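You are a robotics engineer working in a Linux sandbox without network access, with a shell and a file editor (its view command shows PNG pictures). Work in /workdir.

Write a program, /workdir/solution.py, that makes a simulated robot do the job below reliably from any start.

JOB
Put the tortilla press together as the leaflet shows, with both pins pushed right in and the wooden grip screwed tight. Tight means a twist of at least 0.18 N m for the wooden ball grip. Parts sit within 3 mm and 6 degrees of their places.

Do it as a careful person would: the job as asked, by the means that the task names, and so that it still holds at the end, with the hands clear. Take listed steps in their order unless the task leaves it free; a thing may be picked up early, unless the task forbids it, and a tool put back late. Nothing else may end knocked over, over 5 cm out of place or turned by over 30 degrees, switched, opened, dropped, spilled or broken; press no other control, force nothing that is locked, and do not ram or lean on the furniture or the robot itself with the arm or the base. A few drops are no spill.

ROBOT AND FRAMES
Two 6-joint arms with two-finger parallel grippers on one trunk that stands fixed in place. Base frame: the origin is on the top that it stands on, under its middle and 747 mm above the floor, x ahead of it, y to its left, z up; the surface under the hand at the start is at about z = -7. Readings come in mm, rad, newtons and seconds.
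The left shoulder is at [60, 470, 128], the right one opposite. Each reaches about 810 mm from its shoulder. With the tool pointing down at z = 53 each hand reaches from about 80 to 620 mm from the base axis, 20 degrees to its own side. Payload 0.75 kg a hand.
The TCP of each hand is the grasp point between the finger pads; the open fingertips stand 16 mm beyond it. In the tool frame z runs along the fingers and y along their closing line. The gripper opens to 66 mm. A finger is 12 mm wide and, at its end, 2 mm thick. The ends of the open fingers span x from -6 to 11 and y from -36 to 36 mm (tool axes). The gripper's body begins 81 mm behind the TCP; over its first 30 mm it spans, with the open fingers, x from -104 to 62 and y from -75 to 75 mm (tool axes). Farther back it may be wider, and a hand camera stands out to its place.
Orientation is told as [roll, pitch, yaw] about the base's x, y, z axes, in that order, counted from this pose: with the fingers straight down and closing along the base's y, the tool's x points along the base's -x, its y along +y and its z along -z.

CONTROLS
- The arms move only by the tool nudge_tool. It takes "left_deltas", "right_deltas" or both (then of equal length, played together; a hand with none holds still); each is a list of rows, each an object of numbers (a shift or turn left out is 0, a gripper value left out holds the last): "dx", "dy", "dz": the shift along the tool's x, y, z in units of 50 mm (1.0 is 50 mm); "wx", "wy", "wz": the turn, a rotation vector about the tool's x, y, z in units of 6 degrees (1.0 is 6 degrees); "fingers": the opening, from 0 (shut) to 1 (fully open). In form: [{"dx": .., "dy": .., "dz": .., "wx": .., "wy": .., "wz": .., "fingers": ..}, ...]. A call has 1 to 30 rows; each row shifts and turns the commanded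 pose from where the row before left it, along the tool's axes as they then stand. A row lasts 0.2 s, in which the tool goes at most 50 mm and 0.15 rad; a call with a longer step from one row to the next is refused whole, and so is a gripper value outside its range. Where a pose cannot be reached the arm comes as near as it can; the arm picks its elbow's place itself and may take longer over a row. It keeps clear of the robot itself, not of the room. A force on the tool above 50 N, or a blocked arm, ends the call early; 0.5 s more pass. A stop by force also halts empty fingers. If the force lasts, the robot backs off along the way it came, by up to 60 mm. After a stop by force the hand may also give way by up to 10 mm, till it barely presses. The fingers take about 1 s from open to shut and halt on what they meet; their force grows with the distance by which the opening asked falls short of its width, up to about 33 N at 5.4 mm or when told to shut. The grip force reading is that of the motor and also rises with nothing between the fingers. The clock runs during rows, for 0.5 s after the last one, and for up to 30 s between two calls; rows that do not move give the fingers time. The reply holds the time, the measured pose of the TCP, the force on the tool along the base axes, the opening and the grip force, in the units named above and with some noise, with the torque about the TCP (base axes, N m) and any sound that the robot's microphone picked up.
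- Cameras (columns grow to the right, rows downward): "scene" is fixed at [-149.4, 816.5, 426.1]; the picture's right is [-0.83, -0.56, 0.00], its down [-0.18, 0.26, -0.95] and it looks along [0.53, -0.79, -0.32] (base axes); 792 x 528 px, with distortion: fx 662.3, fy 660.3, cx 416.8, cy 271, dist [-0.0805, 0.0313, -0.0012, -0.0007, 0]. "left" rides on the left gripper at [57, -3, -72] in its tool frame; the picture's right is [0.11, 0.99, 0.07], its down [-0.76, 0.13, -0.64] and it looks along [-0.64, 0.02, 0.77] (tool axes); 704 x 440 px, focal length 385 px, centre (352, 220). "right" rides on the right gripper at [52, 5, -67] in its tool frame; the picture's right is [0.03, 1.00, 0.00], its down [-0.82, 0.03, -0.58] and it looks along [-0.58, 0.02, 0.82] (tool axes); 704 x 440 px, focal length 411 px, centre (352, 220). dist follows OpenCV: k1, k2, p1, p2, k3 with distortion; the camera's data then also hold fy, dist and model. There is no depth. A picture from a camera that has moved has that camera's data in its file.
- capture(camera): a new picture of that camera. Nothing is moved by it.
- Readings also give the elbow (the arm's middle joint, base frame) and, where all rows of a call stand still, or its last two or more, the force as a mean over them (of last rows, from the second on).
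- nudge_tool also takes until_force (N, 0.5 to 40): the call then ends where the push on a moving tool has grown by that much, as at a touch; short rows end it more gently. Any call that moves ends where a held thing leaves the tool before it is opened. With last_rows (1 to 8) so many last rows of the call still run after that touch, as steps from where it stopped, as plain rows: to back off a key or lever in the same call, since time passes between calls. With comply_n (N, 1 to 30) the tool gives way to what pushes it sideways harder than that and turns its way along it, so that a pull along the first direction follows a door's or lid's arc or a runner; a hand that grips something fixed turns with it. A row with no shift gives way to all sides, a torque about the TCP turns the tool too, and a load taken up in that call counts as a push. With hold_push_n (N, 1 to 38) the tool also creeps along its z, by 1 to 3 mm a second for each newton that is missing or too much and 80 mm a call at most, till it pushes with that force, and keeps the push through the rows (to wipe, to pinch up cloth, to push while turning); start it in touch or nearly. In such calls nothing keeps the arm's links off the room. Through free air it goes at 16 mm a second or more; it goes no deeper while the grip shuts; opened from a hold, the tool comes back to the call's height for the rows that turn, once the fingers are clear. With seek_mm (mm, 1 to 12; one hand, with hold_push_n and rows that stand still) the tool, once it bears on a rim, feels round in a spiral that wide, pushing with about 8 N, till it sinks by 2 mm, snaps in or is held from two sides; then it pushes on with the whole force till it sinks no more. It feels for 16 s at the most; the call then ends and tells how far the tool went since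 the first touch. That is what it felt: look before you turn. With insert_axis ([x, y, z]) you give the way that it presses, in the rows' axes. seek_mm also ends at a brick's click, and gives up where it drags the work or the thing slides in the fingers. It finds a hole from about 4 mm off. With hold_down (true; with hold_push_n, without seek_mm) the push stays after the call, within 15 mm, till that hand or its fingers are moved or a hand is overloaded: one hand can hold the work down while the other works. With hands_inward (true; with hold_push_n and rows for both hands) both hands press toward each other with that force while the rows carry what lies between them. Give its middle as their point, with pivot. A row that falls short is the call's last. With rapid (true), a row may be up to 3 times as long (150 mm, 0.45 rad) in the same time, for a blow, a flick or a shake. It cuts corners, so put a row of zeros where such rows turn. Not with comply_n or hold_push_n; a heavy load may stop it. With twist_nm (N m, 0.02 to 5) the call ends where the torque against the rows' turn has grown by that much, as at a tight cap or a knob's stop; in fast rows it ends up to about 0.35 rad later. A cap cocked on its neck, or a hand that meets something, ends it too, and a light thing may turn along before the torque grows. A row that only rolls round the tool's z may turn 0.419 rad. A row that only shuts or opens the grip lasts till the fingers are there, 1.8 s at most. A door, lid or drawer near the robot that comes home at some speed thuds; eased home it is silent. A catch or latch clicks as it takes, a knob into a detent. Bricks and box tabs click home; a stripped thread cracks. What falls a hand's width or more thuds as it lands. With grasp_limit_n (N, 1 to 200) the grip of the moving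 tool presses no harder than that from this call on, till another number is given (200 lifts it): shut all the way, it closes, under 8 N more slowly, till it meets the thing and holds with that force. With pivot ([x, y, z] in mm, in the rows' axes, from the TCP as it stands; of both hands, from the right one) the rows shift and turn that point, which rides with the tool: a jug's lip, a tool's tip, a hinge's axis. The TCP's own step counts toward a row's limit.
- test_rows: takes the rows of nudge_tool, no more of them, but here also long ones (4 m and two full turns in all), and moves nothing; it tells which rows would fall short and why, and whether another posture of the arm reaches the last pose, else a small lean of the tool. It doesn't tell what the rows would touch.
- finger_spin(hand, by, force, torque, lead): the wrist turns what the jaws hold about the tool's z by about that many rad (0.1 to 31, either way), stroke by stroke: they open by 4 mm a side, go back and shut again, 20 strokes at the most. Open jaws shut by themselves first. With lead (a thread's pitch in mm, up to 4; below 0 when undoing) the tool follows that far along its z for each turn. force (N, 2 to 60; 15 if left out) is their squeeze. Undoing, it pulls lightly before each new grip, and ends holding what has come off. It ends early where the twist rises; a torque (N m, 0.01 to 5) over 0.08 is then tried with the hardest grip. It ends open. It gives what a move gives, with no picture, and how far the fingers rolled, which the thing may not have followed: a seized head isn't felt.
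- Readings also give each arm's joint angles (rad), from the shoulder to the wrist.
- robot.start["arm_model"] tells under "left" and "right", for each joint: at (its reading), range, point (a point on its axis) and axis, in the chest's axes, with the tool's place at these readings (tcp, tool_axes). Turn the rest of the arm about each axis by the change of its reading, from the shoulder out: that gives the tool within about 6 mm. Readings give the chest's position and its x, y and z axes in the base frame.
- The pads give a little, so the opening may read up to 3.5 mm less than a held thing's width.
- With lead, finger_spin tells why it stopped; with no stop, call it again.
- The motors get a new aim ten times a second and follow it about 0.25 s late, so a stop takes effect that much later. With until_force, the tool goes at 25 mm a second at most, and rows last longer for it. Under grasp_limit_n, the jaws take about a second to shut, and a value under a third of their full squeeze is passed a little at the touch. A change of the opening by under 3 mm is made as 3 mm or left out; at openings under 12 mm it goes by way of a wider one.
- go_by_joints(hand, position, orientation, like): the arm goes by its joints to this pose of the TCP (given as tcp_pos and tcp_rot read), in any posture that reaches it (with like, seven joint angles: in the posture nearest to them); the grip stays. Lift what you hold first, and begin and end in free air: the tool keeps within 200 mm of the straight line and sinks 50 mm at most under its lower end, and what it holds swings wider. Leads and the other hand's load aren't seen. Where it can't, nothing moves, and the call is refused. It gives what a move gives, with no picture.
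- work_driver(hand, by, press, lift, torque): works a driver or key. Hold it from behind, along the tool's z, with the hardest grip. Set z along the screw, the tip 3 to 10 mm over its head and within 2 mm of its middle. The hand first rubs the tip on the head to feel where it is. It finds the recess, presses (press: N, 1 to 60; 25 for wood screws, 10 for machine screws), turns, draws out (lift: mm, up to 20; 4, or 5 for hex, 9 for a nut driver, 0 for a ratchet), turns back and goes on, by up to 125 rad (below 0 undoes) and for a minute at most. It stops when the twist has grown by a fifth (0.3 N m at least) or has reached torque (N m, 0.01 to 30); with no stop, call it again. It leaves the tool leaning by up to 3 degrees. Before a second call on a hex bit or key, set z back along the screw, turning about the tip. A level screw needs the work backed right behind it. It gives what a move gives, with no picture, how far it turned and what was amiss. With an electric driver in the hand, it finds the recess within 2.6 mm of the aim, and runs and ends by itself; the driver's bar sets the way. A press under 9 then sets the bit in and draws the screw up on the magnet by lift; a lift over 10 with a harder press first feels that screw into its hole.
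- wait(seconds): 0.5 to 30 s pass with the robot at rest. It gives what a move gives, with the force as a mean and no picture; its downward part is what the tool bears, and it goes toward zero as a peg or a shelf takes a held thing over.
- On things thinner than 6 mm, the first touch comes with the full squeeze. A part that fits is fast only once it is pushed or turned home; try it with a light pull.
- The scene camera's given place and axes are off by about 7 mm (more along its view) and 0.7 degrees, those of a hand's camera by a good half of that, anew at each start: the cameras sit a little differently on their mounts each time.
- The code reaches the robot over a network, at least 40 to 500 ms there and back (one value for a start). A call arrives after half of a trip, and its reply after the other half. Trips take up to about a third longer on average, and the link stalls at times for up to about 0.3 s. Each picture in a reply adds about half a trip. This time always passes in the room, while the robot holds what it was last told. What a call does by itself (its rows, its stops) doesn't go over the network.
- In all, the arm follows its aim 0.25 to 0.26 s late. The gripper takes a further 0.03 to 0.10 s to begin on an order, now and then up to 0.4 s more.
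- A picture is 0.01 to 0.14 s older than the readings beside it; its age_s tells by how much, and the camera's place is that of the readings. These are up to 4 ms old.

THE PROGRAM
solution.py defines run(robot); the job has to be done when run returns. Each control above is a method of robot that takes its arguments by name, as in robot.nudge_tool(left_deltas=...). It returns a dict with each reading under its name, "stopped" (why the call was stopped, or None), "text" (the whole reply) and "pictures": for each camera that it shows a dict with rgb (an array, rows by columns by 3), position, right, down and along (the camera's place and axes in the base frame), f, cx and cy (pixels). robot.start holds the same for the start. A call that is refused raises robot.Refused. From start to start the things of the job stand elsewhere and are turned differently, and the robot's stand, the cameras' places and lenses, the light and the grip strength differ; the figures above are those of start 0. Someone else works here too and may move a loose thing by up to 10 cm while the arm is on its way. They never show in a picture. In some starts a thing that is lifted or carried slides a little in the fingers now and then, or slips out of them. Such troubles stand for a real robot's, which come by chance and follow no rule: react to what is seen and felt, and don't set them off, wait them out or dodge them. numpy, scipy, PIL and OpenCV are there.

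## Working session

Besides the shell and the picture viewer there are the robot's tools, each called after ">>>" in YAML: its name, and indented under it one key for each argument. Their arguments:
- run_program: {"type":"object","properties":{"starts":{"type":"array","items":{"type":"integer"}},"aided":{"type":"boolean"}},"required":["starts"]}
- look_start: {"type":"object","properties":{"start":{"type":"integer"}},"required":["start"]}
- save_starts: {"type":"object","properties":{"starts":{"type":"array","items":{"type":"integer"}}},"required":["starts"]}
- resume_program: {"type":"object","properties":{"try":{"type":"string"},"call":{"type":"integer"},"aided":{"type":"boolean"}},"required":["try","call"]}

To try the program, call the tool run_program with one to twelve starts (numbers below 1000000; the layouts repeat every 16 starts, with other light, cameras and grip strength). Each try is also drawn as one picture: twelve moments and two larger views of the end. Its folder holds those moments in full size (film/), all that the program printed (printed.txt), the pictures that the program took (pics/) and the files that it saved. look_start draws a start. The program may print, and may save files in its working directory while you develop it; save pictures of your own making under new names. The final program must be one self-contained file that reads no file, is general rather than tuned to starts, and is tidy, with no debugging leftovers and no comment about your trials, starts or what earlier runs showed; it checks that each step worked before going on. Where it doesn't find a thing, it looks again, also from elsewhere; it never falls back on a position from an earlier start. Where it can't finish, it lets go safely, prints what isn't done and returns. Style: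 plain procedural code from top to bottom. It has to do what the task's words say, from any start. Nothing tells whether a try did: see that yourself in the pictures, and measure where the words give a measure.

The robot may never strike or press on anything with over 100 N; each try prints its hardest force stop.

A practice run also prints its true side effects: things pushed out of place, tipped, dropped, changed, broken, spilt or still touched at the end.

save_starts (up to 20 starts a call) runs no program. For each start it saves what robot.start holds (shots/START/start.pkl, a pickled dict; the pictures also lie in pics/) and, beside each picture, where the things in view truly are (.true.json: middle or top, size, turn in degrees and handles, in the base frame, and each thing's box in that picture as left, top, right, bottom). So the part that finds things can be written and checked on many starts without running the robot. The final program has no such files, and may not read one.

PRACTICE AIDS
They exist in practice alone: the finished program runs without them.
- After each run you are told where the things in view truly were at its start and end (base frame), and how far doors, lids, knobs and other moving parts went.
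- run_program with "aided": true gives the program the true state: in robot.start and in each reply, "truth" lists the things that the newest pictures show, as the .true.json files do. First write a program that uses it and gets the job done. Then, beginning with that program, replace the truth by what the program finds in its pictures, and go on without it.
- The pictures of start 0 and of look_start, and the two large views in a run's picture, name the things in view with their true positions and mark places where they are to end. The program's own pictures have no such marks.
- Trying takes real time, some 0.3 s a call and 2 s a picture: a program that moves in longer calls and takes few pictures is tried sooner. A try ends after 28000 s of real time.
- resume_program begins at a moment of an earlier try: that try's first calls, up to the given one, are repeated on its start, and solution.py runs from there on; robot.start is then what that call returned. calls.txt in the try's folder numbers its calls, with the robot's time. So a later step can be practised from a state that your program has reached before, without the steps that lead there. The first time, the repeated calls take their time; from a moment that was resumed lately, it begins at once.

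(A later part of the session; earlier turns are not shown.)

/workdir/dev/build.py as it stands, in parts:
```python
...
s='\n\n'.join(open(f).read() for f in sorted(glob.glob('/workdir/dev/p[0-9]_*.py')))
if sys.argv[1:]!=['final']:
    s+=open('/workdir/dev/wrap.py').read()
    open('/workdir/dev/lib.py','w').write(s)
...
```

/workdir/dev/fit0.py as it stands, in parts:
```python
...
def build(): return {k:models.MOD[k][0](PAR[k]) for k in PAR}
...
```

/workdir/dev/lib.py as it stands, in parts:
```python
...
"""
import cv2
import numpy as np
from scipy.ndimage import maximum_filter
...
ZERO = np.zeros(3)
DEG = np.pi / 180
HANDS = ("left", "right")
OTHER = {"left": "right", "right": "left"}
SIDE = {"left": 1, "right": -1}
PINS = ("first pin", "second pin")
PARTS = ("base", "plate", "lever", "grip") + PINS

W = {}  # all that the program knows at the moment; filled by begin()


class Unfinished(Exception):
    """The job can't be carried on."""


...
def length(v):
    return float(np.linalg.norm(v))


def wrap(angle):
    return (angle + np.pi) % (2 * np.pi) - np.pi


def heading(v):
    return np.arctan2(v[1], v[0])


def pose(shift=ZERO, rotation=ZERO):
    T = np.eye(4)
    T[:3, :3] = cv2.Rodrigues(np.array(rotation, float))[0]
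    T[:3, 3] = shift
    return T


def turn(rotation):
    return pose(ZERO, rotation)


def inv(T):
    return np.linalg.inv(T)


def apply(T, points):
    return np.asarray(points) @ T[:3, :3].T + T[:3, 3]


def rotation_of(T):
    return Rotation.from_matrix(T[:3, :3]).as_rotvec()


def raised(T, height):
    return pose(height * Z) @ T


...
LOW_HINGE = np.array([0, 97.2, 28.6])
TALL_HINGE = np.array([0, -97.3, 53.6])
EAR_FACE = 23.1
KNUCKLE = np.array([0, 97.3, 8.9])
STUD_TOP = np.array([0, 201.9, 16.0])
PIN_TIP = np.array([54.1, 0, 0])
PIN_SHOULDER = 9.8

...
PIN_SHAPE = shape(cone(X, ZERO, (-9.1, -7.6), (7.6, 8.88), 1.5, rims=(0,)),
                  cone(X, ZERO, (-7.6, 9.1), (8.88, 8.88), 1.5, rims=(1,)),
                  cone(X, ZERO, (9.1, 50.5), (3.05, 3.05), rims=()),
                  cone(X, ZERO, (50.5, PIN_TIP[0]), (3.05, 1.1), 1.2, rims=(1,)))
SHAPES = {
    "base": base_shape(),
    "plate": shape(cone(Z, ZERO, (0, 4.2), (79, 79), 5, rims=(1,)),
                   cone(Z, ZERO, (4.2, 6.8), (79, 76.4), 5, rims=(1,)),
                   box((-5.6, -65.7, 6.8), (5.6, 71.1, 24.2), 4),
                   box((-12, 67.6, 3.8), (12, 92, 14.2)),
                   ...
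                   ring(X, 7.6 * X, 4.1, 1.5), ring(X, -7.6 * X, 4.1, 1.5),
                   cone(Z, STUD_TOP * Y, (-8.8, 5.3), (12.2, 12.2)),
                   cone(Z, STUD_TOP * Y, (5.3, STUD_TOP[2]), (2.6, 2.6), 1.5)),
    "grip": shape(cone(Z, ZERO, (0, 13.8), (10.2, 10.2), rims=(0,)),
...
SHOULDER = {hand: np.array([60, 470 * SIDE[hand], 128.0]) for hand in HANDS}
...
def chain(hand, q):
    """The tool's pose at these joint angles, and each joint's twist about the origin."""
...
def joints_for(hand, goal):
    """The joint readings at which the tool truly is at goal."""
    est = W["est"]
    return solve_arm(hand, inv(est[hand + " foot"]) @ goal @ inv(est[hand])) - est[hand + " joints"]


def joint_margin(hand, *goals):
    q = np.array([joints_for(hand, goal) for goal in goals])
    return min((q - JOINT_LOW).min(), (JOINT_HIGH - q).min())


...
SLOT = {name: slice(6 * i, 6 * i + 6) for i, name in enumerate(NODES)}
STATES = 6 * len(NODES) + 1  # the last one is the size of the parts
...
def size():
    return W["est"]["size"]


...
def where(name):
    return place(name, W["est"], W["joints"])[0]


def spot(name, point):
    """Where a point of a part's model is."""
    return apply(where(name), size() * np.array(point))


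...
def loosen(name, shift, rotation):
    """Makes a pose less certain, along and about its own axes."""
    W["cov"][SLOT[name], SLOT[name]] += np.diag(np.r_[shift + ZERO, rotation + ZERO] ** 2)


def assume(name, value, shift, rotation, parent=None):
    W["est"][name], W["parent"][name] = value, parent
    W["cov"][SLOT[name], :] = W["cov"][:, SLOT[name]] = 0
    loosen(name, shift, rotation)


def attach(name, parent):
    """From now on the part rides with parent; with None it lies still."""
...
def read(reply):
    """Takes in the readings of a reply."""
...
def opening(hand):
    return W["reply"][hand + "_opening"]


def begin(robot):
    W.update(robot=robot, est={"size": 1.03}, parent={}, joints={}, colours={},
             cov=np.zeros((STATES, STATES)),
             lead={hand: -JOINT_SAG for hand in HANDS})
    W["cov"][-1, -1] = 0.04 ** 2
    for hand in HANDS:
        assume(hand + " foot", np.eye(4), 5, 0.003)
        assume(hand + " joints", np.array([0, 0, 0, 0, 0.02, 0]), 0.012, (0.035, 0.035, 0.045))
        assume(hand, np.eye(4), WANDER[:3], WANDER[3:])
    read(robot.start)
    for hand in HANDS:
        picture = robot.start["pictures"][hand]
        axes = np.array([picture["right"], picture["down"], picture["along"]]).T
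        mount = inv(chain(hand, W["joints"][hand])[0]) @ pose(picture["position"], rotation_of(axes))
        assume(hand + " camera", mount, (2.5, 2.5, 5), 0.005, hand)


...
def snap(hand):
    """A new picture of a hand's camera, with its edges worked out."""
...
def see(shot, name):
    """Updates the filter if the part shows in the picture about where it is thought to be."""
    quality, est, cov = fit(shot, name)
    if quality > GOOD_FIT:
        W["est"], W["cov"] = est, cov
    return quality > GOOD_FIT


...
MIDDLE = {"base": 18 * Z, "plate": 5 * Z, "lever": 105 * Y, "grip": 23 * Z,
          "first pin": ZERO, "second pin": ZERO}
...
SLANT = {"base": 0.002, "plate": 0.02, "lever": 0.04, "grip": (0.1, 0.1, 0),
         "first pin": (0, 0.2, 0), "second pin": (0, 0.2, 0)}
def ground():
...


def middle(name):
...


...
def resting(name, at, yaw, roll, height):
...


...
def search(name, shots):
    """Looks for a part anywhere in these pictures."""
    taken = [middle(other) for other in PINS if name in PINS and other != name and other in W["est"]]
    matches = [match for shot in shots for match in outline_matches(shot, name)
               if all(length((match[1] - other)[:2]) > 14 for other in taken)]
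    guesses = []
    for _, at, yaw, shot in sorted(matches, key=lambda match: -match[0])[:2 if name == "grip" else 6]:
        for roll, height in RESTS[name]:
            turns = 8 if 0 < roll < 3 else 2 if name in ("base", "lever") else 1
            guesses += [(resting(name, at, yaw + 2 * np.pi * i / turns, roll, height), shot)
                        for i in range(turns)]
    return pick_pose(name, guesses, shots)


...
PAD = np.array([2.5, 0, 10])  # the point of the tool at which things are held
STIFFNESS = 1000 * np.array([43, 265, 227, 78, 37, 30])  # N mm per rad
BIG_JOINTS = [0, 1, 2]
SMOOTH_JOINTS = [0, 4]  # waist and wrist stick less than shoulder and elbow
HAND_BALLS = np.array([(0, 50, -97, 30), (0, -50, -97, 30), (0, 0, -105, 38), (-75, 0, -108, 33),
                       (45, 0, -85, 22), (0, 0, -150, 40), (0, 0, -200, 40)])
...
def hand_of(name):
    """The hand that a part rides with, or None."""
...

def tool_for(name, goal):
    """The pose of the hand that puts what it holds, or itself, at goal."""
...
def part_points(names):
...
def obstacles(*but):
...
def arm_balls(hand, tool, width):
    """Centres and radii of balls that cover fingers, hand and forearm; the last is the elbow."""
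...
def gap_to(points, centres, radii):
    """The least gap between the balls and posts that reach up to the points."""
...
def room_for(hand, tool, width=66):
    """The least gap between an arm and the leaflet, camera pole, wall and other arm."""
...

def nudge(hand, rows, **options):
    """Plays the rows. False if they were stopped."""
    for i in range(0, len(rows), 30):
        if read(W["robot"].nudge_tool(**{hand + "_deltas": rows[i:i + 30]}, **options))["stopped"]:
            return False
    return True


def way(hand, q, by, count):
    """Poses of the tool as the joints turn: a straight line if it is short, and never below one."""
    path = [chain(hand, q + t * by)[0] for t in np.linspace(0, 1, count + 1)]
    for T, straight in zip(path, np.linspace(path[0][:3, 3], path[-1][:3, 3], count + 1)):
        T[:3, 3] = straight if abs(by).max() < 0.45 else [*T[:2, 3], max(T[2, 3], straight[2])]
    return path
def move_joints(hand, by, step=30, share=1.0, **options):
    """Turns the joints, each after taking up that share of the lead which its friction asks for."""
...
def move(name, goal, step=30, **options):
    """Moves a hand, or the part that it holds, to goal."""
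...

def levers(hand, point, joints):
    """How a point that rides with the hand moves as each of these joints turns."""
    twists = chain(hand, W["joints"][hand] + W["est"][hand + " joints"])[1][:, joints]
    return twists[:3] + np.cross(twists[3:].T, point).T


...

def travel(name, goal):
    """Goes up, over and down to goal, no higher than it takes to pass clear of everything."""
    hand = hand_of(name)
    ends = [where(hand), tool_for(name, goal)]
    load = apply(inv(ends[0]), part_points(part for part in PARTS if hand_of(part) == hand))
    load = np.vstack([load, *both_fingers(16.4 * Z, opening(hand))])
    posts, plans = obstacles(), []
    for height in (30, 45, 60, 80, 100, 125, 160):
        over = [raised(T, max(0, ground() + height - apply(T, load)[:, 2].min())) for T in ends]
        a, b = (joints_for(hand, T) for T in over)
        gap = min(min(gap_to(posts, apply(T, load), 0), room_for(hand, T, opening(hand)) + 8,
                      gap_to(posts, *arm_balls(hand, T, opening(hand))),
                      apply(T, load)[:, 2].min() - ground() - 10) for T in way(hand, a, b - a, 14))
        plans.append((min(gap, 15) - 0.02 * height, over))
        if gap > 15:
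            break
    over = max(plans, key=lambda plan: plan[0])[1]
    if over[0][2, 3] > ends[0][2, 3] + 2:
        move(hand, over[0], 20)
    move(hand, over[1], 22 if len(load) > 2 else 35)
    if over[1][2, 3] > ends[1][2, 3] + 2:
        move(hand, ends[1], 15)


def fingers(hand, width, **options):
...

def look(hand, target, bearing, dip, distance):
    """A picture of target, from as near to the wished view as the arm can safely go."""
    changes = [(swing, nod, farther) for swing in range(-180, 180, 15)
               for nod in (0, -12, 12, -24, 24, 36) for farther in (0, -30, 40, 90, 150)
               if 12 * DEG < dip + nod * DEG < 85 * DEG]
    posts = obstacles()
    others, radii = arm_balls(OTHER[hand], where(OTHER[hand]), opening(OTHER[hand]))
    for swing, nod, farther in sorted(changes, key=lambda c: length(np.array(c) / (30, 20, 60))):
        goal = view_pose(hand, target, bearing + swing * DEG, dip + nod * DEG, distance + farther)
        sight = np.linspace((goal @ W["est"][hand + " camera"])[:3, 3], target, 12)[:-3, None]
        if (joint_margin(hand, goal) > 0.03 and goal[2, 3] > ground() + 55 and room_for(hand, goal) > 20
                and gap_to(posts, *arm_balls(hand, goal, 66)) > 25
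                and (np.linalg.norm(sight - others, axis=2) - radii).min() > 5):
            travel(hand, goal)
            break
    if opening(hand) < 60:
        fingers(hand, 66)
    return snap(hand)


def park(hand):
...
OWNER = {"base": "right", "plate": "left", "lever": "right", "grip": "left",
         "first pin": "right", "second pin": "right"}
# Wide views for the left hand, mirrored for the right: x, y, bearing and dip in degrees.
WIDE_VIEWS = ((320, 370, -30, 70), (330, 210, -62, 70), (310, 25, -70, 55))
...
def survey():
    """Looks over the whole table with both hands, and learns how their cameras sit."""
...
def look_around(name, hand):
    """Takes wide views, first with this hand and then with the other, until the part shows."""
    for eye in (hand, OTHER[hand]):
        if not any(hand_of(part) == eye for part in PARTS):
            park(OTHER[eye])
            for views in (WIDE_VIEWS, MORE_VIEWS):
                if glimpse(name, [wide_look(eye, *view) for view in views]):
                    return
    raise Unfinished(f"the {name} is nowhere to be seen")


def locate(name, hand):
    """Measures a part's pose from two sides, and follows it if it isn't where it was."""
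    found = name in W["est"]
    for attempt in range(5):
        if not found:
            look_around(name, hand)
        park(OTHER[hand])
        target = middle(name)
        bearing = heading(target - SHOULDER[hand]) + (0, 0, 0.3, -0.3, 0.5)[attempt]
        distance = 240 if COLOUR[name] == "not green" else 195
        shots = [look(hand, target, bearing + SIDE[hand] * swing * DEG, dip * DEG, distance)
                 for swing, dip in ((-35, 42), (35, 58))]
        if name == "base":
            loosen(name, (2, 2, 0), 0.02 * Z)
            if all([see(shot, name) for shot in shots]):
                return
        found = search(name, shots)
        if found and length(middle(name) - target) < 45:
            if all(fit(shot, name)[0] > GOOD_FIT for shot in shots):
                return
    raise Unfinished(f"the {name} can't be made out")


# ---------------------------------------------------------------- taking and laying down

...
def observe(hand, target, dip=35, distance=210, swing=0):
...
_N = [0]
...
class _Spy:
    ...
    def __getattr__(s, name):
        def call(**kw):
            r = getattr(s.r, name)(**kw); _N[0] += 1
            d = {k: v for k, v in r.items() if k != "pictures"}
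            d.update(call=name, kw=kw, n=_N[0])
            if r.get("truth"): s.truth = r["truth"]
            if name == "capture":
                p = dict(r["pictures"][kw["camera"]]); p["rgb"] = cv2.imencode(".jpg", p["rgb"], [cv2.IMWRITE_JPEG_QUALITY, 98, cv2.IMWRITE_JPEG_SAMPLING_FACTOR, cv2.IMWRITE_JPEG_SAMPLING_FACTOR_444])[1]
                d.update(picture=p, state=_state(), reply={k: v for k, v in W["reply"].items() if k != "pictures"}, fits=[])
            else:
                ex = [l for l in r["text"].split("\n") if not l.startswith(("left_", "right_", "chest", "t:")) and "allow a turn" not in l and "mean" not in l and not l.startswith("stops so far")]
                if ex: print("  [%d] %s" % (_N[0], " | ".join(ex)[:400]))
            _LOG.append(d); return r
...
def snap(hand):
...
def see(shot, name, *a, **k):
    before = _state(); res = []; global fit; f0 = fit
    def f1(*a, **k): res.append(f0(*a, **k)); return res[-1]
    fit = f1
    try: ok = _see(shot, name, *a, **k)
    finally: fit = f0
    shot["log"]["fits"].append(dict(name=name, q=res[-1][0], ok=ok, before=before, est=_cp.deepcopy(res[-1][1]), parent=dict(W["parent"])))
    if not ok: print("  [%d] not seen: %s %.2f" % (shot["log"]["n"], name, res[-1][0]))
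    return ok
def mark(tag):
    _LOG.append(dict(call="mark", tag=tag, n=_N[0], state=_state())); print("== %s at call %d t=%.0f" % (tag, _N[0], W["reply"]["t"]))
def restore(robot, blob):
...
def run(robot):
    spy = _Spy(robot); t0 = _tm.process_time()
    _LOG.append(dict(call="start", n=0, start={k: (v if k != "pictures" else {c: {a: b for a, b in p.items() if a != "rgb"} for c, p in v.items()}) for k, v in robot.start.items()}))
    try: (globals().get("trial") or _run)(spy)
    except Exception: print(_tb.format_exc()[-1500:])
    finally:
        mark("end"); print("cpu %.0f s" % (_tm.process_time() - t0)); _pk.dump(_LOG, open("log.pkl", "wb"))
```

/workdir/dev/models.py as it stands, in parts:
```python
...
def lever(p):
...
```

View /tmp/m.png

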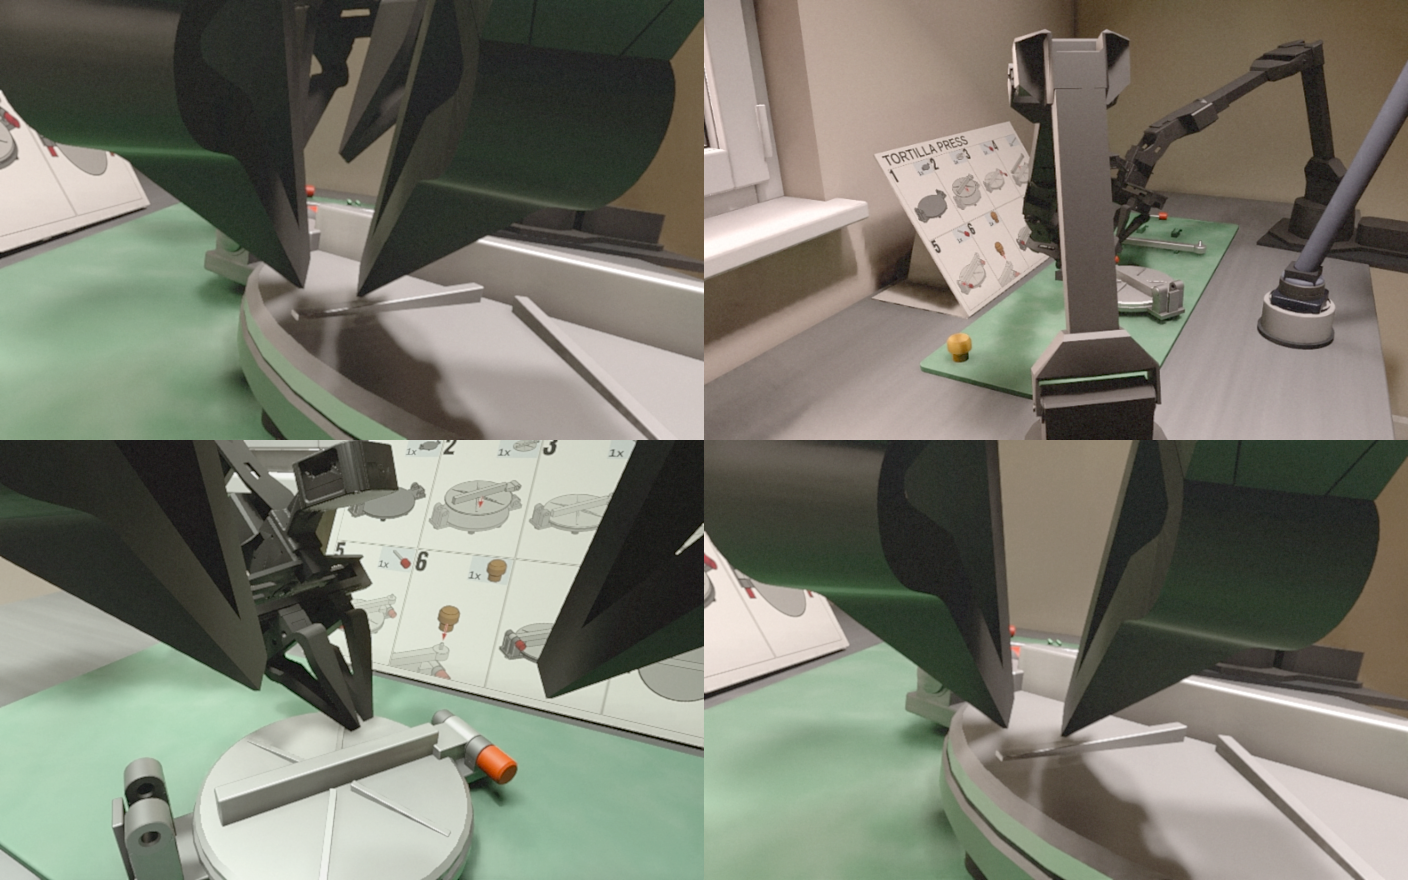

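```bash
cd /workdir; mkdir -p old; cp dev/p?_*.py old/; python3 - <<'EOF'
import re
s=open('dev/p1_core.py').read()
s=s.replace('PIN_SHOULDER = 9.8','PIN_SHOULDER = 9.1').replace('(-7.6, 9.1), (8.88','(-7.6, PIN_SHOULDER), (8.88').replace('(9.1, 50.5)','(PIN_SHOULDER, 50.5)')
s=s.replace('''PIN_SHOULDER = 9.1
''','''PIN_SHOULDER = 9.1
BOSS_TOP = 5.3
HINGE = {"plate": LOW_HINGE, "lever": TALL_HINGE, "first pin": LOW_HINGE, "second pin": TALL_HINGE}
''').replace('(-8.8, 5.3)','(-8.8, BOSS_TOP)').replace('(5.3, STUD_TOP[2])','(BOSS_TOP, STUD_TOP[2])')
s=s.replace('''class Unfinished(Exception):
    """The job can't be carried on."""
''','''class Setback(Exception):
    """A step hasn't worked, and has to be begun anew."""
''')
s=s.replace('''joints={}, colours={},''','''joints={}, colours={}, held={},''')
open('dev/p1_core.py','w').write(s)

s=open('dev/p2_find.py').read()
s=s.replace('Unfinished','Setback')
s=s.replace('''    guesses = []
    for _, at''','''    guesses = [(where(name), shot) for shot in shots if name in W["est"]]
    for _, at''')
open('dev/p2_find.py','w').write(s)

s=open('dev/p3_move.py').read()
s=s.replace('''BIG_JOINTS = [0, 1, 2]
SMOOTH_JOINTS = [0, 4]  # waist and wrist stick less than shoulder and elbow
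''','''FINGERTIP = np.array([0, 0, 16.4])
''').replace('16.4 * Z','FINGERTIP')
a=s.index('def levers');b=s.index('def travel')
s=s[:a]+'''def levers(hand, point):
    """How a point that rides with the hand moves as each joint turns."""
    twists = chain(hand, W["joints"][hand] + W["est"][hand + " joints"])[1]
    return twists[:3] + np.cross(twists[3:].T, point).T


def settle(name, goal, point=ZERO, within=1.0, tries=12):
    """Brings a point of a hand or held part to where goal puts it, with the three big joints."""
    hand = hand_of(name)
    for _ in range(tries):
        here = apply(where(name), point)
        miss = point - apply(inv(goal), here)
        if (abs(miss) < within).all():
            return
        miss[abs(miss) < 0.5 * np.array(within)] = 0
        arms = levers(hand, here)[:, :3]
        by = np.linalg.solve(arms, goal[:3, :3] @ miss)
        by[abs(by) * np.linalg.norm(arms, axis=0) < 0.35 * np.min(within)] = 0
        move_joints(hand, np.r_[0.8 * by / max(1, abs(by).max() / 0.06), ZERO], 2, 0.6)


def force(hand):
    return np.array(W["reply"][hand + "_ft_force"])


def bear(hand, push):
    """Winds up or eases the soft joints until the fingers push with about that force."""
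    arms = levers(hand, apply(where(hand), PAD))
    move_joints(hand, arms.T @ (push + force(hand)) / STIFFNESS, 6, 0)
    W["lead"][hand] = np.zeros(6)


'''+s[b:]
a=s.index('def nudge');b=s.index('def way')
s=s[:a]+'''def nudge(hand, rows, **options):
    """Plays the rows. False if they were stopped."""
    for i in range(0, len(rows), 30):
        stopped = read(W["robot"].nudge_tool(**{hand + "_deltas": rows[i:i + 30]}, **options))["stopped"]
        for holder, (name, width) in W["held"].items():
            if opening(holder) < 0.45 * width:
                raise Setback(f"the {name} has slipped from the fingers")
        if stopped:
            return False
    return True


'''+s[b:]
s=s.replace('def look(hand, target, bearing, dip, distance):','def look(hand, target, bearing, dip, distance, room=20):').replace('room_for(hand, goal) > 20','room_for(hand, goal) > room')
open('dev/p3_move.py','w').write(s)

s=open('dev/p4_steps.py').read().replace('Unfinished','Setback')
head=s[:s.index('# ---------------------------------------------------------------- taking')]
head=head.replace('if not any(hand_of(part) == eye for part in PARTS):','if eye not in W["held"]:')
head+='''def observe(hand, target, dip=35, distance=210, room=20):
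    return look(hand, target, heading(target - SHOULDER[hand]), dip * DEG, distance, room)
'''
open('dev/p4_look.py','w').write(head)
EOF
rm dev/p4_steps.py
cat > dev/p5_take.py <<'EOF'
# ---------------------------------------------------------------- taking and laying down

EYE = {"plate": KNUCKLE, "lever": ZERO}


def fitted(name):
    return W["parent"].get(name) in PARTS


def seat(name):
    """The pose that a part has in the finished press."""
    if name == "grip":
        T = where("lever") @ pose(size() * (STUD_TOP * Y + BOSS_TOP * Z))
        return T @ turn(heading((inv(T) @ where(name))[:3, 0]) * Z)
    if name in PINS:
        return where("base") @ pose(size() * (HINGE[name] + (EAR_FACE + PIN_SHOULDER) * X), np.pi * Z)
    return where("base") @ pose(size() * (HINGE[name] - EYE[name]))


def miss(name):
    """Where a part's eye, tip or neck is from its place, in the axes that it has there."""
    point = PIN_TIP if name in PINS else EYE.get(name, ZERO)
    return apply(inv(seat(name)), spot(name, point)) - size() * point


def shaft():
    return size() * (PIN_TIP[0] - PIN_SHOULDER)


def engaged(name):
    """Whether a pin's tip is in its hinge, or the grip's neck over the stud."""
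    x, y, z = miss(name)
    if name in PINS:
        return 2.5 - shaft() < x < 4 and abs(y) < 2.5 and abs(z) < 2.5 + min(4, x + shaft() - 2.5)
    return name == "grip" and np.hypot(x, y) < 3 and -3 < z < 7


def grasp(point, yaw, pitch):
    """The tool's pose in a part's axes: from above, leaning back by pitch from the heading yaw."""
    return pose(size() * np.array(point), yaw * DEG * Z) @ turn((180 - pitch) * DEG * Y) @ pose(-PAD)


def ball_grasp(yaw):
    return grasp(21 * Z, yaw, 0) @ pose(1.5 * X)


def grasps_for(name):
    """How wide a part is where it is taken, and the grasps for it, each with its cost."""
    if name in PINS:
        return 17.8, [(abs(pitch - 24) / 15, grasp(-X, 0, pitch)) for pitch in (8, 16, 24, 30)]
    if name in EYE:
        width, point, toward_eye = ((11.2, (0, 6, 16), 90) if name == "plate"
                                    else (13.2, (0, 108, -0.5), -90))
        return width, [(abs(pitch) / 30 + (yaw != toward_eye), grasp(point, yaw, pitch))
                       for yaw in (90, -90) for pitch in (0, 15, 30, -15, -30)]
    up, yaws = where(name)[2, :3], range(0, 360, 20)
    if up[2] > 0.7:
        return 31.4, [(0, ball_grasp(yaw)) for yaw in yaws]
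    if up[2] < -0.7:
        return 20.4, [(0, turn(np.pi * X) @ grasp(-5 * Z, yaw, 0)) for yaw in yaws]
    lying = turn(heading(up) * Z) @ pose(3 * Z, np.pi / 2 * Y)
    return 20.4, [(0, lying @ grasp(ZERO, yaw, 0)) for yaw in (0, 180)]


def strain(hand, tool, width, posts):
    """Near zero for a pose that the arm takes with ease, and the more the tighter it gets."""
    return (30 * max(0, 0.15 - joint_margin(hand, tool, raised(tool, 40)))
            + 0.2 * max(0, 12 - room_for(hand, tool, width))
            + 0.4 * max(0, 3 - gap_to(posts, *arm_balls(hand, tool, width)))
            + 0.02 * abs(joints_for(hand, tool)[5]))


def close_on(name, hand, hold, width, away=Z):
    """Closes the fingers on a part that is so wide, coming from the side away."""
    width *= size()
    travel(hand, pose(45 * away) @ where(name) @ hold)
    if not see(snap(hand), name):
        raise Setback(f"the {name} is no longer where it was")
    fingers(hand, width + 20)
    for distance, within in ((16, 2.5), (0, 1.3)):
        goal = pose(distance * away) @ where(name) @ hold
        move(hand, goal, 8)
        settle(hand, goal, PAD, within, 5)
    before = inv(where(hand)) @ where(name)
    fingers(hand, 0, grasp_limit_n=200)
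    note('closed on', name, round(opening(hand) - width, 1), apply(before @ hold, PAD) - PAD)
    if not -4.5 < opening(hand) - width < 2.5:
        fingers(hand, width + 20)
        raise Setback(f"the fingers have missed the {name}")
    pad, across = apply(before @ hold, PAD), (before @ hold)[:3, 1]
    return pose(pad * [1, 0, 1], np.cross(across, Y)) @ pose(-pad) @ before


def loosen_in_hand(name, shift, swing):
    """Allows for a held part having slid between the pads, and swung about them."""
    T = inv(W["est"][name]) @ pose(PAD)
    R = T[:3, :3]
    root = (np.block([[R, np.cross(T[:3, 3], R.T).T], [0 * R, R]])
            * [shift, shift / 3, shift, swing / 2, swing, swing / 3])
    W["cov"][SLOT[name], SLOT[name]] += root @ root.T


def note_held(name, hand, in_hand):
    assume(name, in_hand, 0, 0, hand)
    loosen_in_hand(name, 1.5, 0.04)
    W["held"][hand] = name, opening(hand)


def see_held(name, shots):
    """Fits a held part to the pictures, allowing for a bigger slide if a small one won't do."""
    for shift, swing in ((0, 0), (4, 0.15)):
        loosen_in_hand(name, shift, swing)
        if any([see(shot, name) for shot in shots]):
            return True
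    return False


def take(name, hand):
    """Grasps a part so that it can also be brought to its place, and lifts it if it lies loose."""
    locate(name, hand)
    (width, grasps), posts = grasps_for(name), obstacles(name)
    ends = [where(name)] + [seat(name)] * (name != "grip")
    hold = min(grasps, key=lambda g: g[0] + sum(
        strain(hand, T @ g[1], width + 20, near) for T, near in zip(ends, (posts, posts[:0]))))[1]
    W["taken from"] = where(name)
    note_held(name, hand, close_on(name, hand, hold, width))
    if not engaged(name):
        move(hand, raised(where(hand), 30), 10)
    see_held(name, [snap(hand)])
    mark(name + ' held')


def let_go(hand, parent=None):
    """Opens the fingers, if they hold a part, and lifts the hand clear."""
    if hand in W["held"]:
        name, width = W["held"].pop(hand)
        attach(name, parent)
        loosen(name, 2, SLANT[name] + 0.03 * Z)
        fingers(hand, width + 14)
    move(hand, raised(where(hand), 45), 12)


def watch(name, shift=0.4, swing=0.015, both=False):
    """Measures the held part and the press, with its hand's camera or with both."""
    hand = hand_of(name)
    loosen_in_hand(name, shift, swing)
    loosen("base", (shift, shift, 0), swing / 3 * Z)
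    shots = [snap(eye) for eye in ((OTHER[hand], hand) if both else (hand,))]
    press = ("base", "lever") if name == "grip" else ("base",)
    return all([see_held(name, shots), any([see(shot, part) for shot in shots for part in press])])


def bring(name, offset, view=None):
    """Carries the held part to that offset from its place, following the press if it has been
    moved. With a view (dip, distance, room) the other hand looks on."""
    eye = OTHER[hand_of(name)]
    for _ in range(3):
        travel(name, seat(name) @ offset)
        if view:
            observe(eye, spot("base", REACH[name][0] if name == "grip" else HINGE[name]), *view)
        if watch(name, 2, 0.05, bool(view)):
            return
        locate("base", eye)
        park(eye)
        if awkwardness(base_state()[None], obstacles(*PARTS), name)[0] > 25:
            break
    raise Setback("the base isn't where it was")


def lower_between_ears(name):
    eye, over = size() * EYE[name], 17.5 * size() + 2.5
    bring(name, pose((over + 10) * Z), (35, 210, 20))
    for _ in range(6):
        move(name, raised(seat(name), over), 6)
        settle(name, raised(seat(name), over), eye, (0.5, 1.2, 1.8))
        settle(name, raised(seat(name), 9), eye, (0.5, 1.2, 4), 2)
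        watch(name, 0.6, 0.04, True)
        note('between', miss(name))
        if miss(name)[2] < 14 and abs(miss(name)[0]) < 2:
            move(name, raised(seat(name), 4), 3)
            settle(name, raised(seat(name), 1.5), eye, (1.5, 0.7, 1.5), 8)
            return
    raise Setback(f"the {name} doesn't go between its ears")


def lies_right(name):
    askew = length(rotation_of(inv(seat(name)) @ where(name)))
    note('lies', name, miss(name), askew / DEG)
    return (abs(miss(name)) < (2.5, 1.5, 2.5)).all() and askew < 4.5 * DEG


def lay(name):
    hand = W["worker"][name]
    take(name, hand)
    lower_between_ears(name)
    let_go(hand)
    shots = [snap(eye) for eye in (OTHER[hand], hand)]
    seen = [[see(shot, part) for part in (name, "base")][0] for shot in shots]
    if not (any(seen) and lies_right(name)):
        raise Setback(f"the {name} doesn't lie in its place")
    attach(name, "base")
EOF
cat > dev/p6_slide.py <<'EOF'
# ---------------------------------------------------------------- making room and reach

# For each step, the point of the base that the hand works at, and how far from its shoulder it may be.
REACH = {"plate": (ZERO, 560), "first pin": (LOW_HINGE + 33 * X, 590), "lever": (ZERO, 560),
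         "second pin": (TALL_HINGE + 33 * X, 590), "grip": (TALL_HINGE + STUD_TOP, 540)}


def base_state():
    T = where("base")
    return np.array([*T[:2, 3], heading(T[:3, 0])])


def in_base_axes(states, points):
    """The points' level coordinates in the axes of a base at each of the states (x, y, yaw)."""
    turned = ((points[:, 0] - states[:, :1] + 1j * (points[:, 1] - states[:, 1:2]))
              * np.exp(-1j * states[:, 2:])) / size()
    return turned.real, turned.imag


def crowding(states, posts):
    """By how many mm a base at each of the states is too near to other parts or the board's edge."""
    x, y = in_base_axes(states, posts)
    gap = np.minimum(np.hypot(x, y) - 81, np.hypot(x, abs(y) - 92) - 30).min(1, initial=99)
    beyond = abs(apply(inv(W["board"]), states * [1, 1, 0])[:, :2]) + 90 * size() - W["board size"]
    return 2 * ((8 - gap).clip(0) + beyond.clip(0).sum(1))


def awkwardness(states, posts, name):
    """By how many mm reach and room fall short for fitting a part. A pin has to go in along the
    arm's reach, where the arm pushes well and gives way sideways."""
    point, reach = REACH[name]
    shoulder = in_base_axes(states, SHOULDER[W["worker"][name]][None])
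    x, y = shoulder[0][:, 0] - point[0], shoulder[1][:, 0] - point[1]
    short = (size() * np.hypot(x, y) - reach).clip(0)
    if name in PINS:
        short += 2 * (abs(np.arctan2(y, x)) / DEG - 12).clip(0)
    if name in ("first pin", "grip"):
        turned = states[:, 2] - heading(W["board"][:3, 0])
        ahead = apply(inv(W["board"]), states * [1, 1, 0])[:, 0] - size() * point[1] * np.sin(turned)
        short += 0.7 * (ahead + 30 - W["board size"][0]).clip(0)
    if name == "first pin":
        x, y = in_base_axes(states, posts[posts[:, 2] > ground() + 12])
        short += np.minimum(45 - abs(x - 68), 28 - abs(y - point[1])).max(1, initial=0)
    return short


def slide_path(start, change):
    """States along a slide that shifts early and turns late."""
    t = np.linspace(0, 1, 9)[1:, None]
    return start + change * np.c_[np.minimum(1, 1.6 * t), np.minimum(1, 1.6 * t), t ** 1.5]


def slide_cost(changes, posts, steps):
    states = base_state() + changes
    return (crowding(states, posts) + 0.05 * np.linalg.norm(changes * [1, 1, 80], axis=1)
            + sum(weight * awkwardness(states, posts, name)
                  for weight, name in zip((1.5, 0.5, 0.5, 0.5), steps)))


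def plan_slide(name):
    """The change of the base's state that suits this step and the next; None if none is needed."""
    steps = STEPS[STEPS.index(name):]
    posts = part_points(steps)[::2]
    if awkwardness(base_state()[None], posts, name)[0] < 12:
        return None
    steps = steps[:1] if name == "plate" else steps
    changes = np.mgrid[-160:161:10, -200:201:10, -180:180:5].reshape(3, -1).T * [1, 1, DEG]
    changes = changes[np.argsort(slide_cost(changes, posts[:0], steps))[:6000]]
    cost = slide_cost(changes, posts, steps)
    best = min(np.argsort(cost)[:400],
               key=lambda i: cost[i] + 0.4 * crowding(slide_path(base_state(), changes[i]), posts).max())
    return changes[best] if length(changes[best] * [1, 1, 100]) > 12 else None


def slide_base(change):
    """Slides the press over the board, by a free pair of ears or else by the pinned lever."""
    path = [where("base")] + [pose((x, y, ground() + 1), yaw * Z)
                              for x, y, yaw in slide_path(base_state(), change)]
    handles = [(49, HINGE[pin] + Z - X) for pin in PINS[::-1] if not fitted(pin)] or [(13.2, 53 * Z)]
    posts, plans = obstacles("base", *filter(fitted, PARTS)), []
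    for hand, (rank, (width, point)), yaw, pitch in product(HANDS, enumerate(handles), (90, -90),
                                                            (0, 20, -20)):
        hold = grasp(point, yaw, pitch)
        rolls = np.diff([joints_for(hand, T @ hold)[5] for T in path[:1] + path])
        costs = np.maximum.accumulate([strain(hand, T @ hold, 66, posts) for T in path] + 9 * (abs(rolls) > 2))
        plans += [(costs[end] + abs(pitch) / 40 + rank + 0.6 * (8 - end), hand, hold, width, end)
                  for end in (4, 5, 6, 7, 8)]
    cost, hand, hold, width, end = min(plans, key=lambda plan: plan[0])
    note('slide', base_state() / [1, 1, DEG], change / [1, 1, DEG], hand, round(cost, 1), end, hold[:3, 3])
    park(OTHER[hand])
    close_on("base", hand, hold, width)
    for T in path[1:end + 1] + [path[end]]:
        move(hand, T @ hold, 8)
        if abs(opening(hand) - size() * width) > 5:
            break
    bear(hand, ZERO)
    T = where(hand) @ inv(hold)
    assume("base", pose((*T[:2, 3], ground()), heading(T[:3, 0]) * Z), (5, 5, 1), SLANT["base"] + 0.05 * Z)
    fingers(hand, 66)
    let_go(hand)
    locate("base", hand)
    shots = locate("base", OTHER[hand])
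    note('slid', base_state() / [1, 1, DEG])
    for name, pin in zip(EYE, PINS):
        if fitted(name) and not fitted(pin):
            loosen(name, (0.5, 2, 0), 0.02 * Z)
            if not (any([see(shot, name) for shot in shots]) and lies_right(name)):
                attach(name, None)
                raise Setback(f"the {name} has shifted")


def make_room(name):
    if plan_slide(name) is not None:
        for part in EYE:
            if not fitted(part):
                locate(part, OWNER[part])
    for _ in range(4):
        change = plan_slide(name)
        if change is None:
            return
        slide_base(change)
EOF
cat > dev/p7_pins.py <<'EOF'
# ---------------------------------------------------------------- the pins

def pin_pose(name, out, roll=0):
    """A pin on its hinge's axis, that far short of being right in."""
    return seat(name) @ pose(-out * X, roll * DEG * X)


def enter_hinge(name, roll):
    """Aims the held pin's tip at the hole, and feeds it in by short steps."""
    tip = size() * PIN_TIP
    bring(name, pose((-shaft() - 14, 0, 3), roll * DEG * X))
    for _ in range(8):
        move(name, pin_pose(name, shaft() + 9, roll), 5)
        settle(name, pin_pose(name, shaft() + 6), tip, (2.5, 2.5, 1.5), 6)
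        watch(name)
        settle(name, pin_pose(name, shaft() + 3), tip, (1.8, 0.7, 0.7))
        for _ in range(4):
            if miss(name)[0] < 3 - shaft():
                settle(name, pin_pose(name, -miss(name)[0] - 4), tip, (0.5, 0.5, 0.8), 1)
        seen = watch(name, 1.2, 0.04)
        note('entered', miss(name) + shaft() * X)
        if seen and engaged(name):
            return
    raise Setback(f"the {name} doesn't find its hole")


def hold_down(name):
    """Presses the plate down with the free hand, as near to the pin's hinge as there is room."""
    hand, plans = OTHER[hand_of(name)], []
    nearer = pose(miss(name)[0] * seat(name)[:3, 0])
    for (x, y), swing, pitch in product(((-35, 44), (-45, 38), (-52, 14)), range(-50, 51, 10), (35, 42)):
        at = spot("base", (x, y * np.sign(HINGE[name][1]), 30))
        T = (pose(at, (heading(at - SHOULDER[hand]) + swing * DEG) * Z)
             @ turn((180 - pitch) * DEG * Y) @ pose(-FINGERTIP))
        plans.append((min(100 * joint_margin(hand, T), 15) + 0.15 * y - 0.01 * abs(swing)
                      + min(room_for(hand, T, 0), room_for(hand, nearer @ T, 0), 12), T))
    goal = max(plans, key=lambda plan: plan[0])[1]
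    note('hold down', apply(inv(where("base")) @ goal, FINGERTIP), round(room_for(hand, nearer @ goal, 0)))
    fingers(hand, 4)
    travel(hand, raised(goal, 15))
    settle(hand, raised(goal, 6), FINGERTIP, 2.5, 4)
    settle(hand, raised(goal, -3), FINGERTIP, (4, 4, 2), 1)
    for push in (18, 32):
        bear(hand, -push * Z)
    note('held', apply(inv(where("base")) @ where(hand), FINGERTIP), force(hand))


def push_home(name, roll):
    """Pushes the pin on until its head meets the ear. If it sits so tight that it takes the press
    along, the other hand holds the press. If it won't go, it is drawn out again."""
    hand, helped, stalls, home = hand_of(name), False, 0, False
    for _ in range(40):
        before = -miss(name)[0]
        move(name, pin_pose(name, max(before - (5 if before > shaft() - 18 else 8), -3), roll), 3)
        seen = watch(name, 1.5, 0.04)
        out, push = -miss(name)[0], -force(hand) @ seat(name)[:3, 0]
        stalls = stalls + 1 if before - out < 1.2 or not seen else 0
        note('  push', miss(name), round(push), base_state() / [1, 1, DEG])
        home = seen and out < 1.3 and stalls > 0
        if home or push > 36 or stalls > 7 or not engaged(name):
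            break
        if stalls > 1 and not helped:
            hold_down(name)
            watch(name, 1.5, 0.04)
            helped, stalls = True, 0
    bear(hand, ZERO)
    if home:
        let_go(hand)
    for _ in range(0 if home else 5):
        if -miss(name)[0] < shaft() + 3:
            move(name, pin_pose(name, 20 - miss(name)[0], roll), 4)
            watch(name, 3, 0.06)
    if helped:
        bear(OTHER[hand], ZERO)
        let_go(OTHER[hand])
        park(OTHER[hand])
    return home


def check_pin(name):
    """Looks from above whether the pin's head is against the ear."""
    hand = W["worker"][name]
    park(OTHER[hand])
    assume(name, inv(where("base")) @ seat(name), (3, 0.3, 0.3), 0.01, "base")
    loosen("base", (2, 2, 0), 0.02 * Z)
    for swing in (35, -35):
        target = spot(name, 15 * X)
        shot = look(hand, target, heading(target - SHOULDER[hand]) + swing * DEG, 62 * DEG, 185)
        if see(shot, "base") and see(shot, name):
            note('checked', name, miss(name))
            if miss(name)[0] > -1.6:
                return
    attach(name, None)
    raise Setback(f"the {name} isn't right in")


def set_pin(name):
    hand = W["worker"][name]
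    take(name, hand)
    roll = min((0, 15, -15, 30, -30), key=lambda roll: abs(roll) / 40 + strain(
        hand, tool_for(name, pin_pose(name, 0, roll)), 17, obstacles(*PARTS)))
    for _ in range(2):
        if not engaged(name):
            enter_hinge(name, roll)
        if push_home(name, roll):
            check_pin(name)
            return
    attach(STEPS[STEPS.index(name) - 1], None)
    raise Setback(f"the {name} doesn't go through its hinge")
EOF
cat > dev/p8_grip.py <<'EOF'
# ---------------------------------------------------------------- the grip

STROKE_END = 2.3  # how far the wrist rolls to either side
TIGHT = 0.18  # N m


def nearer_hand(name):
    return min(HANDS, key=lambda hand: length(middle(name) - SHOULDER[hand]))


def choose_hand_for_grip():
    """A grip that doesn't stand on its neck is passed to the other hand, which then screws it on."""
    if "grip" not in W["est"]:
        look_around("grip", OWNER["grip"])
    locate("grip", nearer_hand("grip"))
    if not engaged("grip"):
        hand = nearer_hand("grip")
        W["worker"]["grip"] = hand if where("grip")[2, 2] > 0.7 else OTHER[hand]


def hand_over():
    """Holds the grip out by its neck, for the other hand to take it by the ball."""
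    giver, plans = hand_of("grip"), []
    taker, across = OTHER[giver], heading(W["est"]["grip"][1, :3]) / DEG
    for spin, quarter in product(range(0, 360, 15), (0, 180)):
        T = pose((290, 0, 250), SIDE[giver] * np.pi / 2 * X) @ turn(spin * DEG * Z)
        hold = ball_grasp(across + quarter)
        tools = {giver: tool_for("grip", T), taker: T @ hold}
        (a, a_radii), (b, b_radii) = (arm_balls(hand, tool, 40) for hand, tool in tools.items())
        gap = (np.linalg.norm(a[:, None] - b, axis=2) - a_radii[:, None] - b_radii).min()
        plans.append((min(gap, 8) / 10 + sum(
            5 * min(joint_margin(hand, tool), 0.3) - 0.05 * abs(joints_for(hand, tool)[5])
            for hand, tool in tools.items()), T, hold))
    _, goal, hold = max(plans, key=lambda plan: plan[0])
    move(giver, raised(where(giver), 110), 20)
    travel("grip", goal)
    fingers(taker, 66)
    travel(taker, where("grip") @ hold @ pose(-70 * Z))
    loosen_in_hand("grip", 1, 0.05)
    see_held("grip", [snap(hand) for hand in (giver, taker)])
    in_hand = close_on("grip", taker, hold, 31.4, where("grip")[:3, 2])
    del W["held"][giver]
    note_held("grip", taker, in_hand)
    fingers(giver, 50)
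    move(giver, pose(-60 * where("grip")[:3, 2]) @ where(giver), 12)
    park(giver)
    see_held("grip", [snap(taker)])
    mark('handed over')


def lower_on_stud():
    hand, top = hand_of("grip"), size() * (STUD_TOP[2] - BOSS_TOP)
    roll = joints_for(hand, tool_for("grip", seat("grip")))[5]
    bring("grip", pose((top + 12) * Z, roll * Z), (22, 240, 55))
    for _ in range(6):
        move("grip", raised(seat("grip"), top + 6), 5)
        settle("grip", raised(seat("grip"), top + 4), ZERO, (1.5, 1.5, 2), 6)
        watch("grip", both=True)
        settle("grip", raised(seat("grip"), top + 2), ZERO, (0.7, 0.7, 1.5))
        for height in (top - 2, top - 5, top - 8):
            settle("grip", raised(seat("grip"), height), ZERO, (0.8, 0.8, 1.2), 2)
        seen = watch("grip", 0.8, 0.04, True)
        note('on stud', miss("grip"), where("grip")[:2, 2] / DEG, W["est"]["grip"][:3, 3])
        if seen and engaged("grip"):
            return
    raise Setback("the grip doesn't go on the stud")


def roll_wrist(hand, by, step=0.4, **options):
    count = max(1, int(np.ceil(abs(by) / step)))
    return nudge(hand, [{"wz": float(by / count / (6 * DEG))}] * count, **options)


def twist(hand):
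    """The torque against the wrist as it rolls on a little."""
    torques = []
    for _ in range(4):
        roll_wrist(hand, 0.035)
        torques.append(-where(hand)[:3, 2] @ W["reply"][hand + "_ft_torque"])
    return np.mean(torques)


def tighten(hand, idle):
    """Squeezes harder by steps until the twist is well over the mark. The pads slip before the
    thread can come to harm."""
    for squeeze in (17, 24, 200, 200):
        fingers(hand, 0, grasp_limit_n=squeeze)
        torque = twist(hand) - idle
        note('twist', squeeze, round(torque, 2), round(idle, 2))
        if torque > 1.6 * TIGHT or (squeeze > 17 and torque < 0.3 * TIGHT):
            break
    return torque


def grip_on_stud(hand):
    """Measures how far down the grip has come, with the fingers open round it."""
    loosen("grip", (0.4, 0.4, 1.5), 0.02)
    loosen("lever", 0.3, (0.003, 0, 0.006))
    loosen("base", (1, 1, 0), 0.01 * Z)
    for eye in (OTHER[hand], hand):
        shot = snap(eye)
        if [see(shot, part) for part in ("base", "lever", "grip")][-1]:
            return engaged("grip")
    return False


def screw_tight():
    """Turns the grip down stroke by stroke, with a light squeeze, and then tightens it."""
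    hand, idle, torque = hand_of("grip"), None, 0
    fingers(hand, 0, grasp_limit_n=12)
    del W["held"][hand]
    attach("grip", "lever")
    for _ in range(14):
        free = roll_wrist(hand, STROKE_END - W["joints"][hand][5], 0.2, twist_nm=0.1)
        if idle is not None and (not free or miss("grip")[2] < 0.5):
            torque = tighten(hand, idle)
        fingers(hand, 52)
        roll_wrist(hand, -STROKE_END - 0.4 - W["joints"][hand][5])
        if not grip_on_stud(hand):
            break
        note('stroke', free, miss("grip"), base_state() / [1, 1, DEG])
        if torque > 1.1 * TIGHT and miss("grip")[2] < 1.8:
            let_go(hand)
            return
        if idle is None:
            roll_wrist(hand, 0.05)
            idle = twist(hand)
        settle(hand, where("grip") @ pose(30 * size() * Z), ZERO, (1, 1, 2), 6)
        fingers(hand, 0, grasp_limit_n=12)
    attach("grip", None)
    raise Setback("the grip doesn't screw tight")


def screw_grip():
    take("grip", W["worker"]["grip"] if engaged("grip") else nearer_hand("grip"))
    if where("grip")[2, 2] < 0.7:
        hand_over()
    if hand_of("grip") != W["worker"]["grip"]:
        raise Setback("the grip doesn't lie as it did")
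    if not engaged("grip"):
        lower_on_stud()
    mark('on stud')
    screw_tight()
EOF
cat > dev/p9_run.py <<'EOF'
# ---------------------------------------------------------------- the job

def set_aside(name):
    """Lays a held part on the board, clear of the others and near to where it came from."""
    hand, posts, plans = hand_of(name), obstacles()[::3], []
    origin = apply(W["taken from"], size() * MIDDLE[name])
    yaw = heading(W["taken from"][:3, 0])
    for x, y in product(range(200, 441, 40), range(0, 481, 40)):
        T = resting(name, (x, y * SIDE[hand]), yaw, 0, MIDDLE[name][2] + 9 * (name in PINS + ("lever",)))
        if name == "grip":
            T = T @ turn(joints_for(hand, tool_for(name, T))[5] * Z)
        points = apply(T, size() * SHAPES[name]["edges"][::8, :3])
        beyond = (abs(apply(inv(W["board"]), points)[:, :2]) + 15 - W["board size"]).max()
        plans.append((max(0, 25 - gap_to(posts * [1, 1, 0], points * [1, 1, 0], 0)) + 0.5 * max(0, beyond)
                      + 10 * strain(hand, tool_for(name, T), 45, posts)
                      + 0.02 * length((x, y * SIDE[hand]) - origin[:2]), T))
    goal = min(plans, key=lambda plan: plan[0])[1]
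    travel(name, raised(goal, 10))
    settle(name, raised(goal, 1), size() * MIDDLE[name], (8, 8, 1.5), 3)


def clear_hands():
    """Eases both arms, puts down what they still hold, and takes them away from the work."""
    for hand, (name, width) in list(W["held"].items()):
        if opening(hand) < 0.45 * width or engaged(name):
            let_go(hand)
    for hand in sorted(HANDS, key=lambda hand: hand in W["held"]):
        bear(hand, ZERO)
        if hand in W["held"]:
            set_aside(W["held"][hand][0])
        elif opening(hand) > 8:
            fingers(hand, opening(hand) + 8)
        if where(hand)[2, 3] < ground() + 130:
            let_go(hand)
        park(hand)


def next_step():
    """Does the first step that is still to do. True when none is left and the pins are still in."""
    name = next((name for name in STEPS if not fitted(name)), None)
    if name is None:
        for pin in PINS:
            check_pin(pin)
        return True
    if name == "grip":
        choose_hand_for_grip()
    if not (name in W["est"] and engaged(name)):
        make_room(name)
    if name in EYE:
        lay(name)
    elif name in PINS:
        set_pin(name)
    else:
        screw_grip()
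    mark(name)
    return False


def run(robot):
    begin(robot)
    done = False
    for attempt in range(ATTEMPTS + 2):
        try:
            if attempt:
                clear_hands()
            if attempt >= ATTEMPTS:
                break
            if "board" not in W:
                survey()
            elif not done:
                locate("base", HANDS[attempt % 2])
            mark('base known')
            while not done:
                done = next_step()
            for hand in HANDS:
                park(hand)
            print("The tortilla press is put together.")
            return
        except (Setback, robot.Refused) as trouble:
            print(f"Setback: {trouble}.")
            mark('setback')
    print("Not fitted: " + ", ".join(name for name in STEPS if not fitted(name)) + ".")
EOF
python3 - <<'EOF'
s=open('/workdir/dev/p4_look.py').read()
a=s.index('OWNER = ');b=s.index('# Wide views')
own=s[a:b];s=s[:a]+s[b:]
s=s.replace('''            if all([see(shot, name) for shot in shots]):
                return
''','''            if all([see(shot, name) for shot in shots]):
                return shots
''').replace('''for shot in shots):
                return
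''','''for shot in shots):
                return shots
''')
open('/workdir/dev/p4_look.py','w').write(s)
s=open('/workdir/dev/p1_core.py').read()
s=s.replace('''"grip") + PINS
''','''"grip") + PINS
STEPS = ("plate", "first pin", "lever", "second pin", "grip")
'''+own+'ATTEMPTS = 10\n').replace('import cv2\n','from itertools import product\n\nimport cv2\n').replace('cov=np.zeros((STATES, STATES)),','cov=np.zeros((STATES, STATES)), worker=dict(OWNER),')
open('/workdir/dev/p1_core.py','w').write(s)
s=open('/workdir/dev/build.py').read()
s=s.replace("if sys.argv[1:]!=['final']:","import re\nif sys.argv[1:]==['final']: s=re.sub(r'(?m)^ *(note|mark)\\(.*\\n','',s)\nelse:")
open('/workdir/dev/build.py','w').write(s)
s=open('/workdir/dev/wrap.py').read()
s=s.replace('def mark(tag):','''_TXT = []
def note(*a): _TXT.append("[%d] " % _N[0] + " ".join(("%.2f" % x if isinstance(x, float) else str(x)) for x in a))
def mark(tag):''').replace('if ex: print("  [%d] %s" % (_N[0], " | ".join(ex)[:400]))','if ex: note("!", " | ".join(ex)[:300])').replace('if not ok: print("  [%d] not seen: %s %.2f" % (shot["log"]["n"], name, res[-1][0]))','if not ok: note("not seen", shot["log"]["n"], name, res[-1][0])').replace('print("== %s at call %d t=%.0f" % (tag, _N[0], W["reply"]["t"]))','note("==", tag, "t=%.0f" % W["reply"]["t"])')
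s=s.replace('print("cpu %.0f s" % (_tm.process_time() - t0));','note("cpu %.0f s" % (_tm.process_time() - t0)); open("notes.txt", "w").write("\\n".join(_TXT) + "\\n");')
open('/workdir/dev/wrap.py','w').write(s)
EOF
python3 dev/build.py; python3 -m pyflakes dev/lib.py 2>&1 | head
```

```text
python3.13: No module named pyflakes
```

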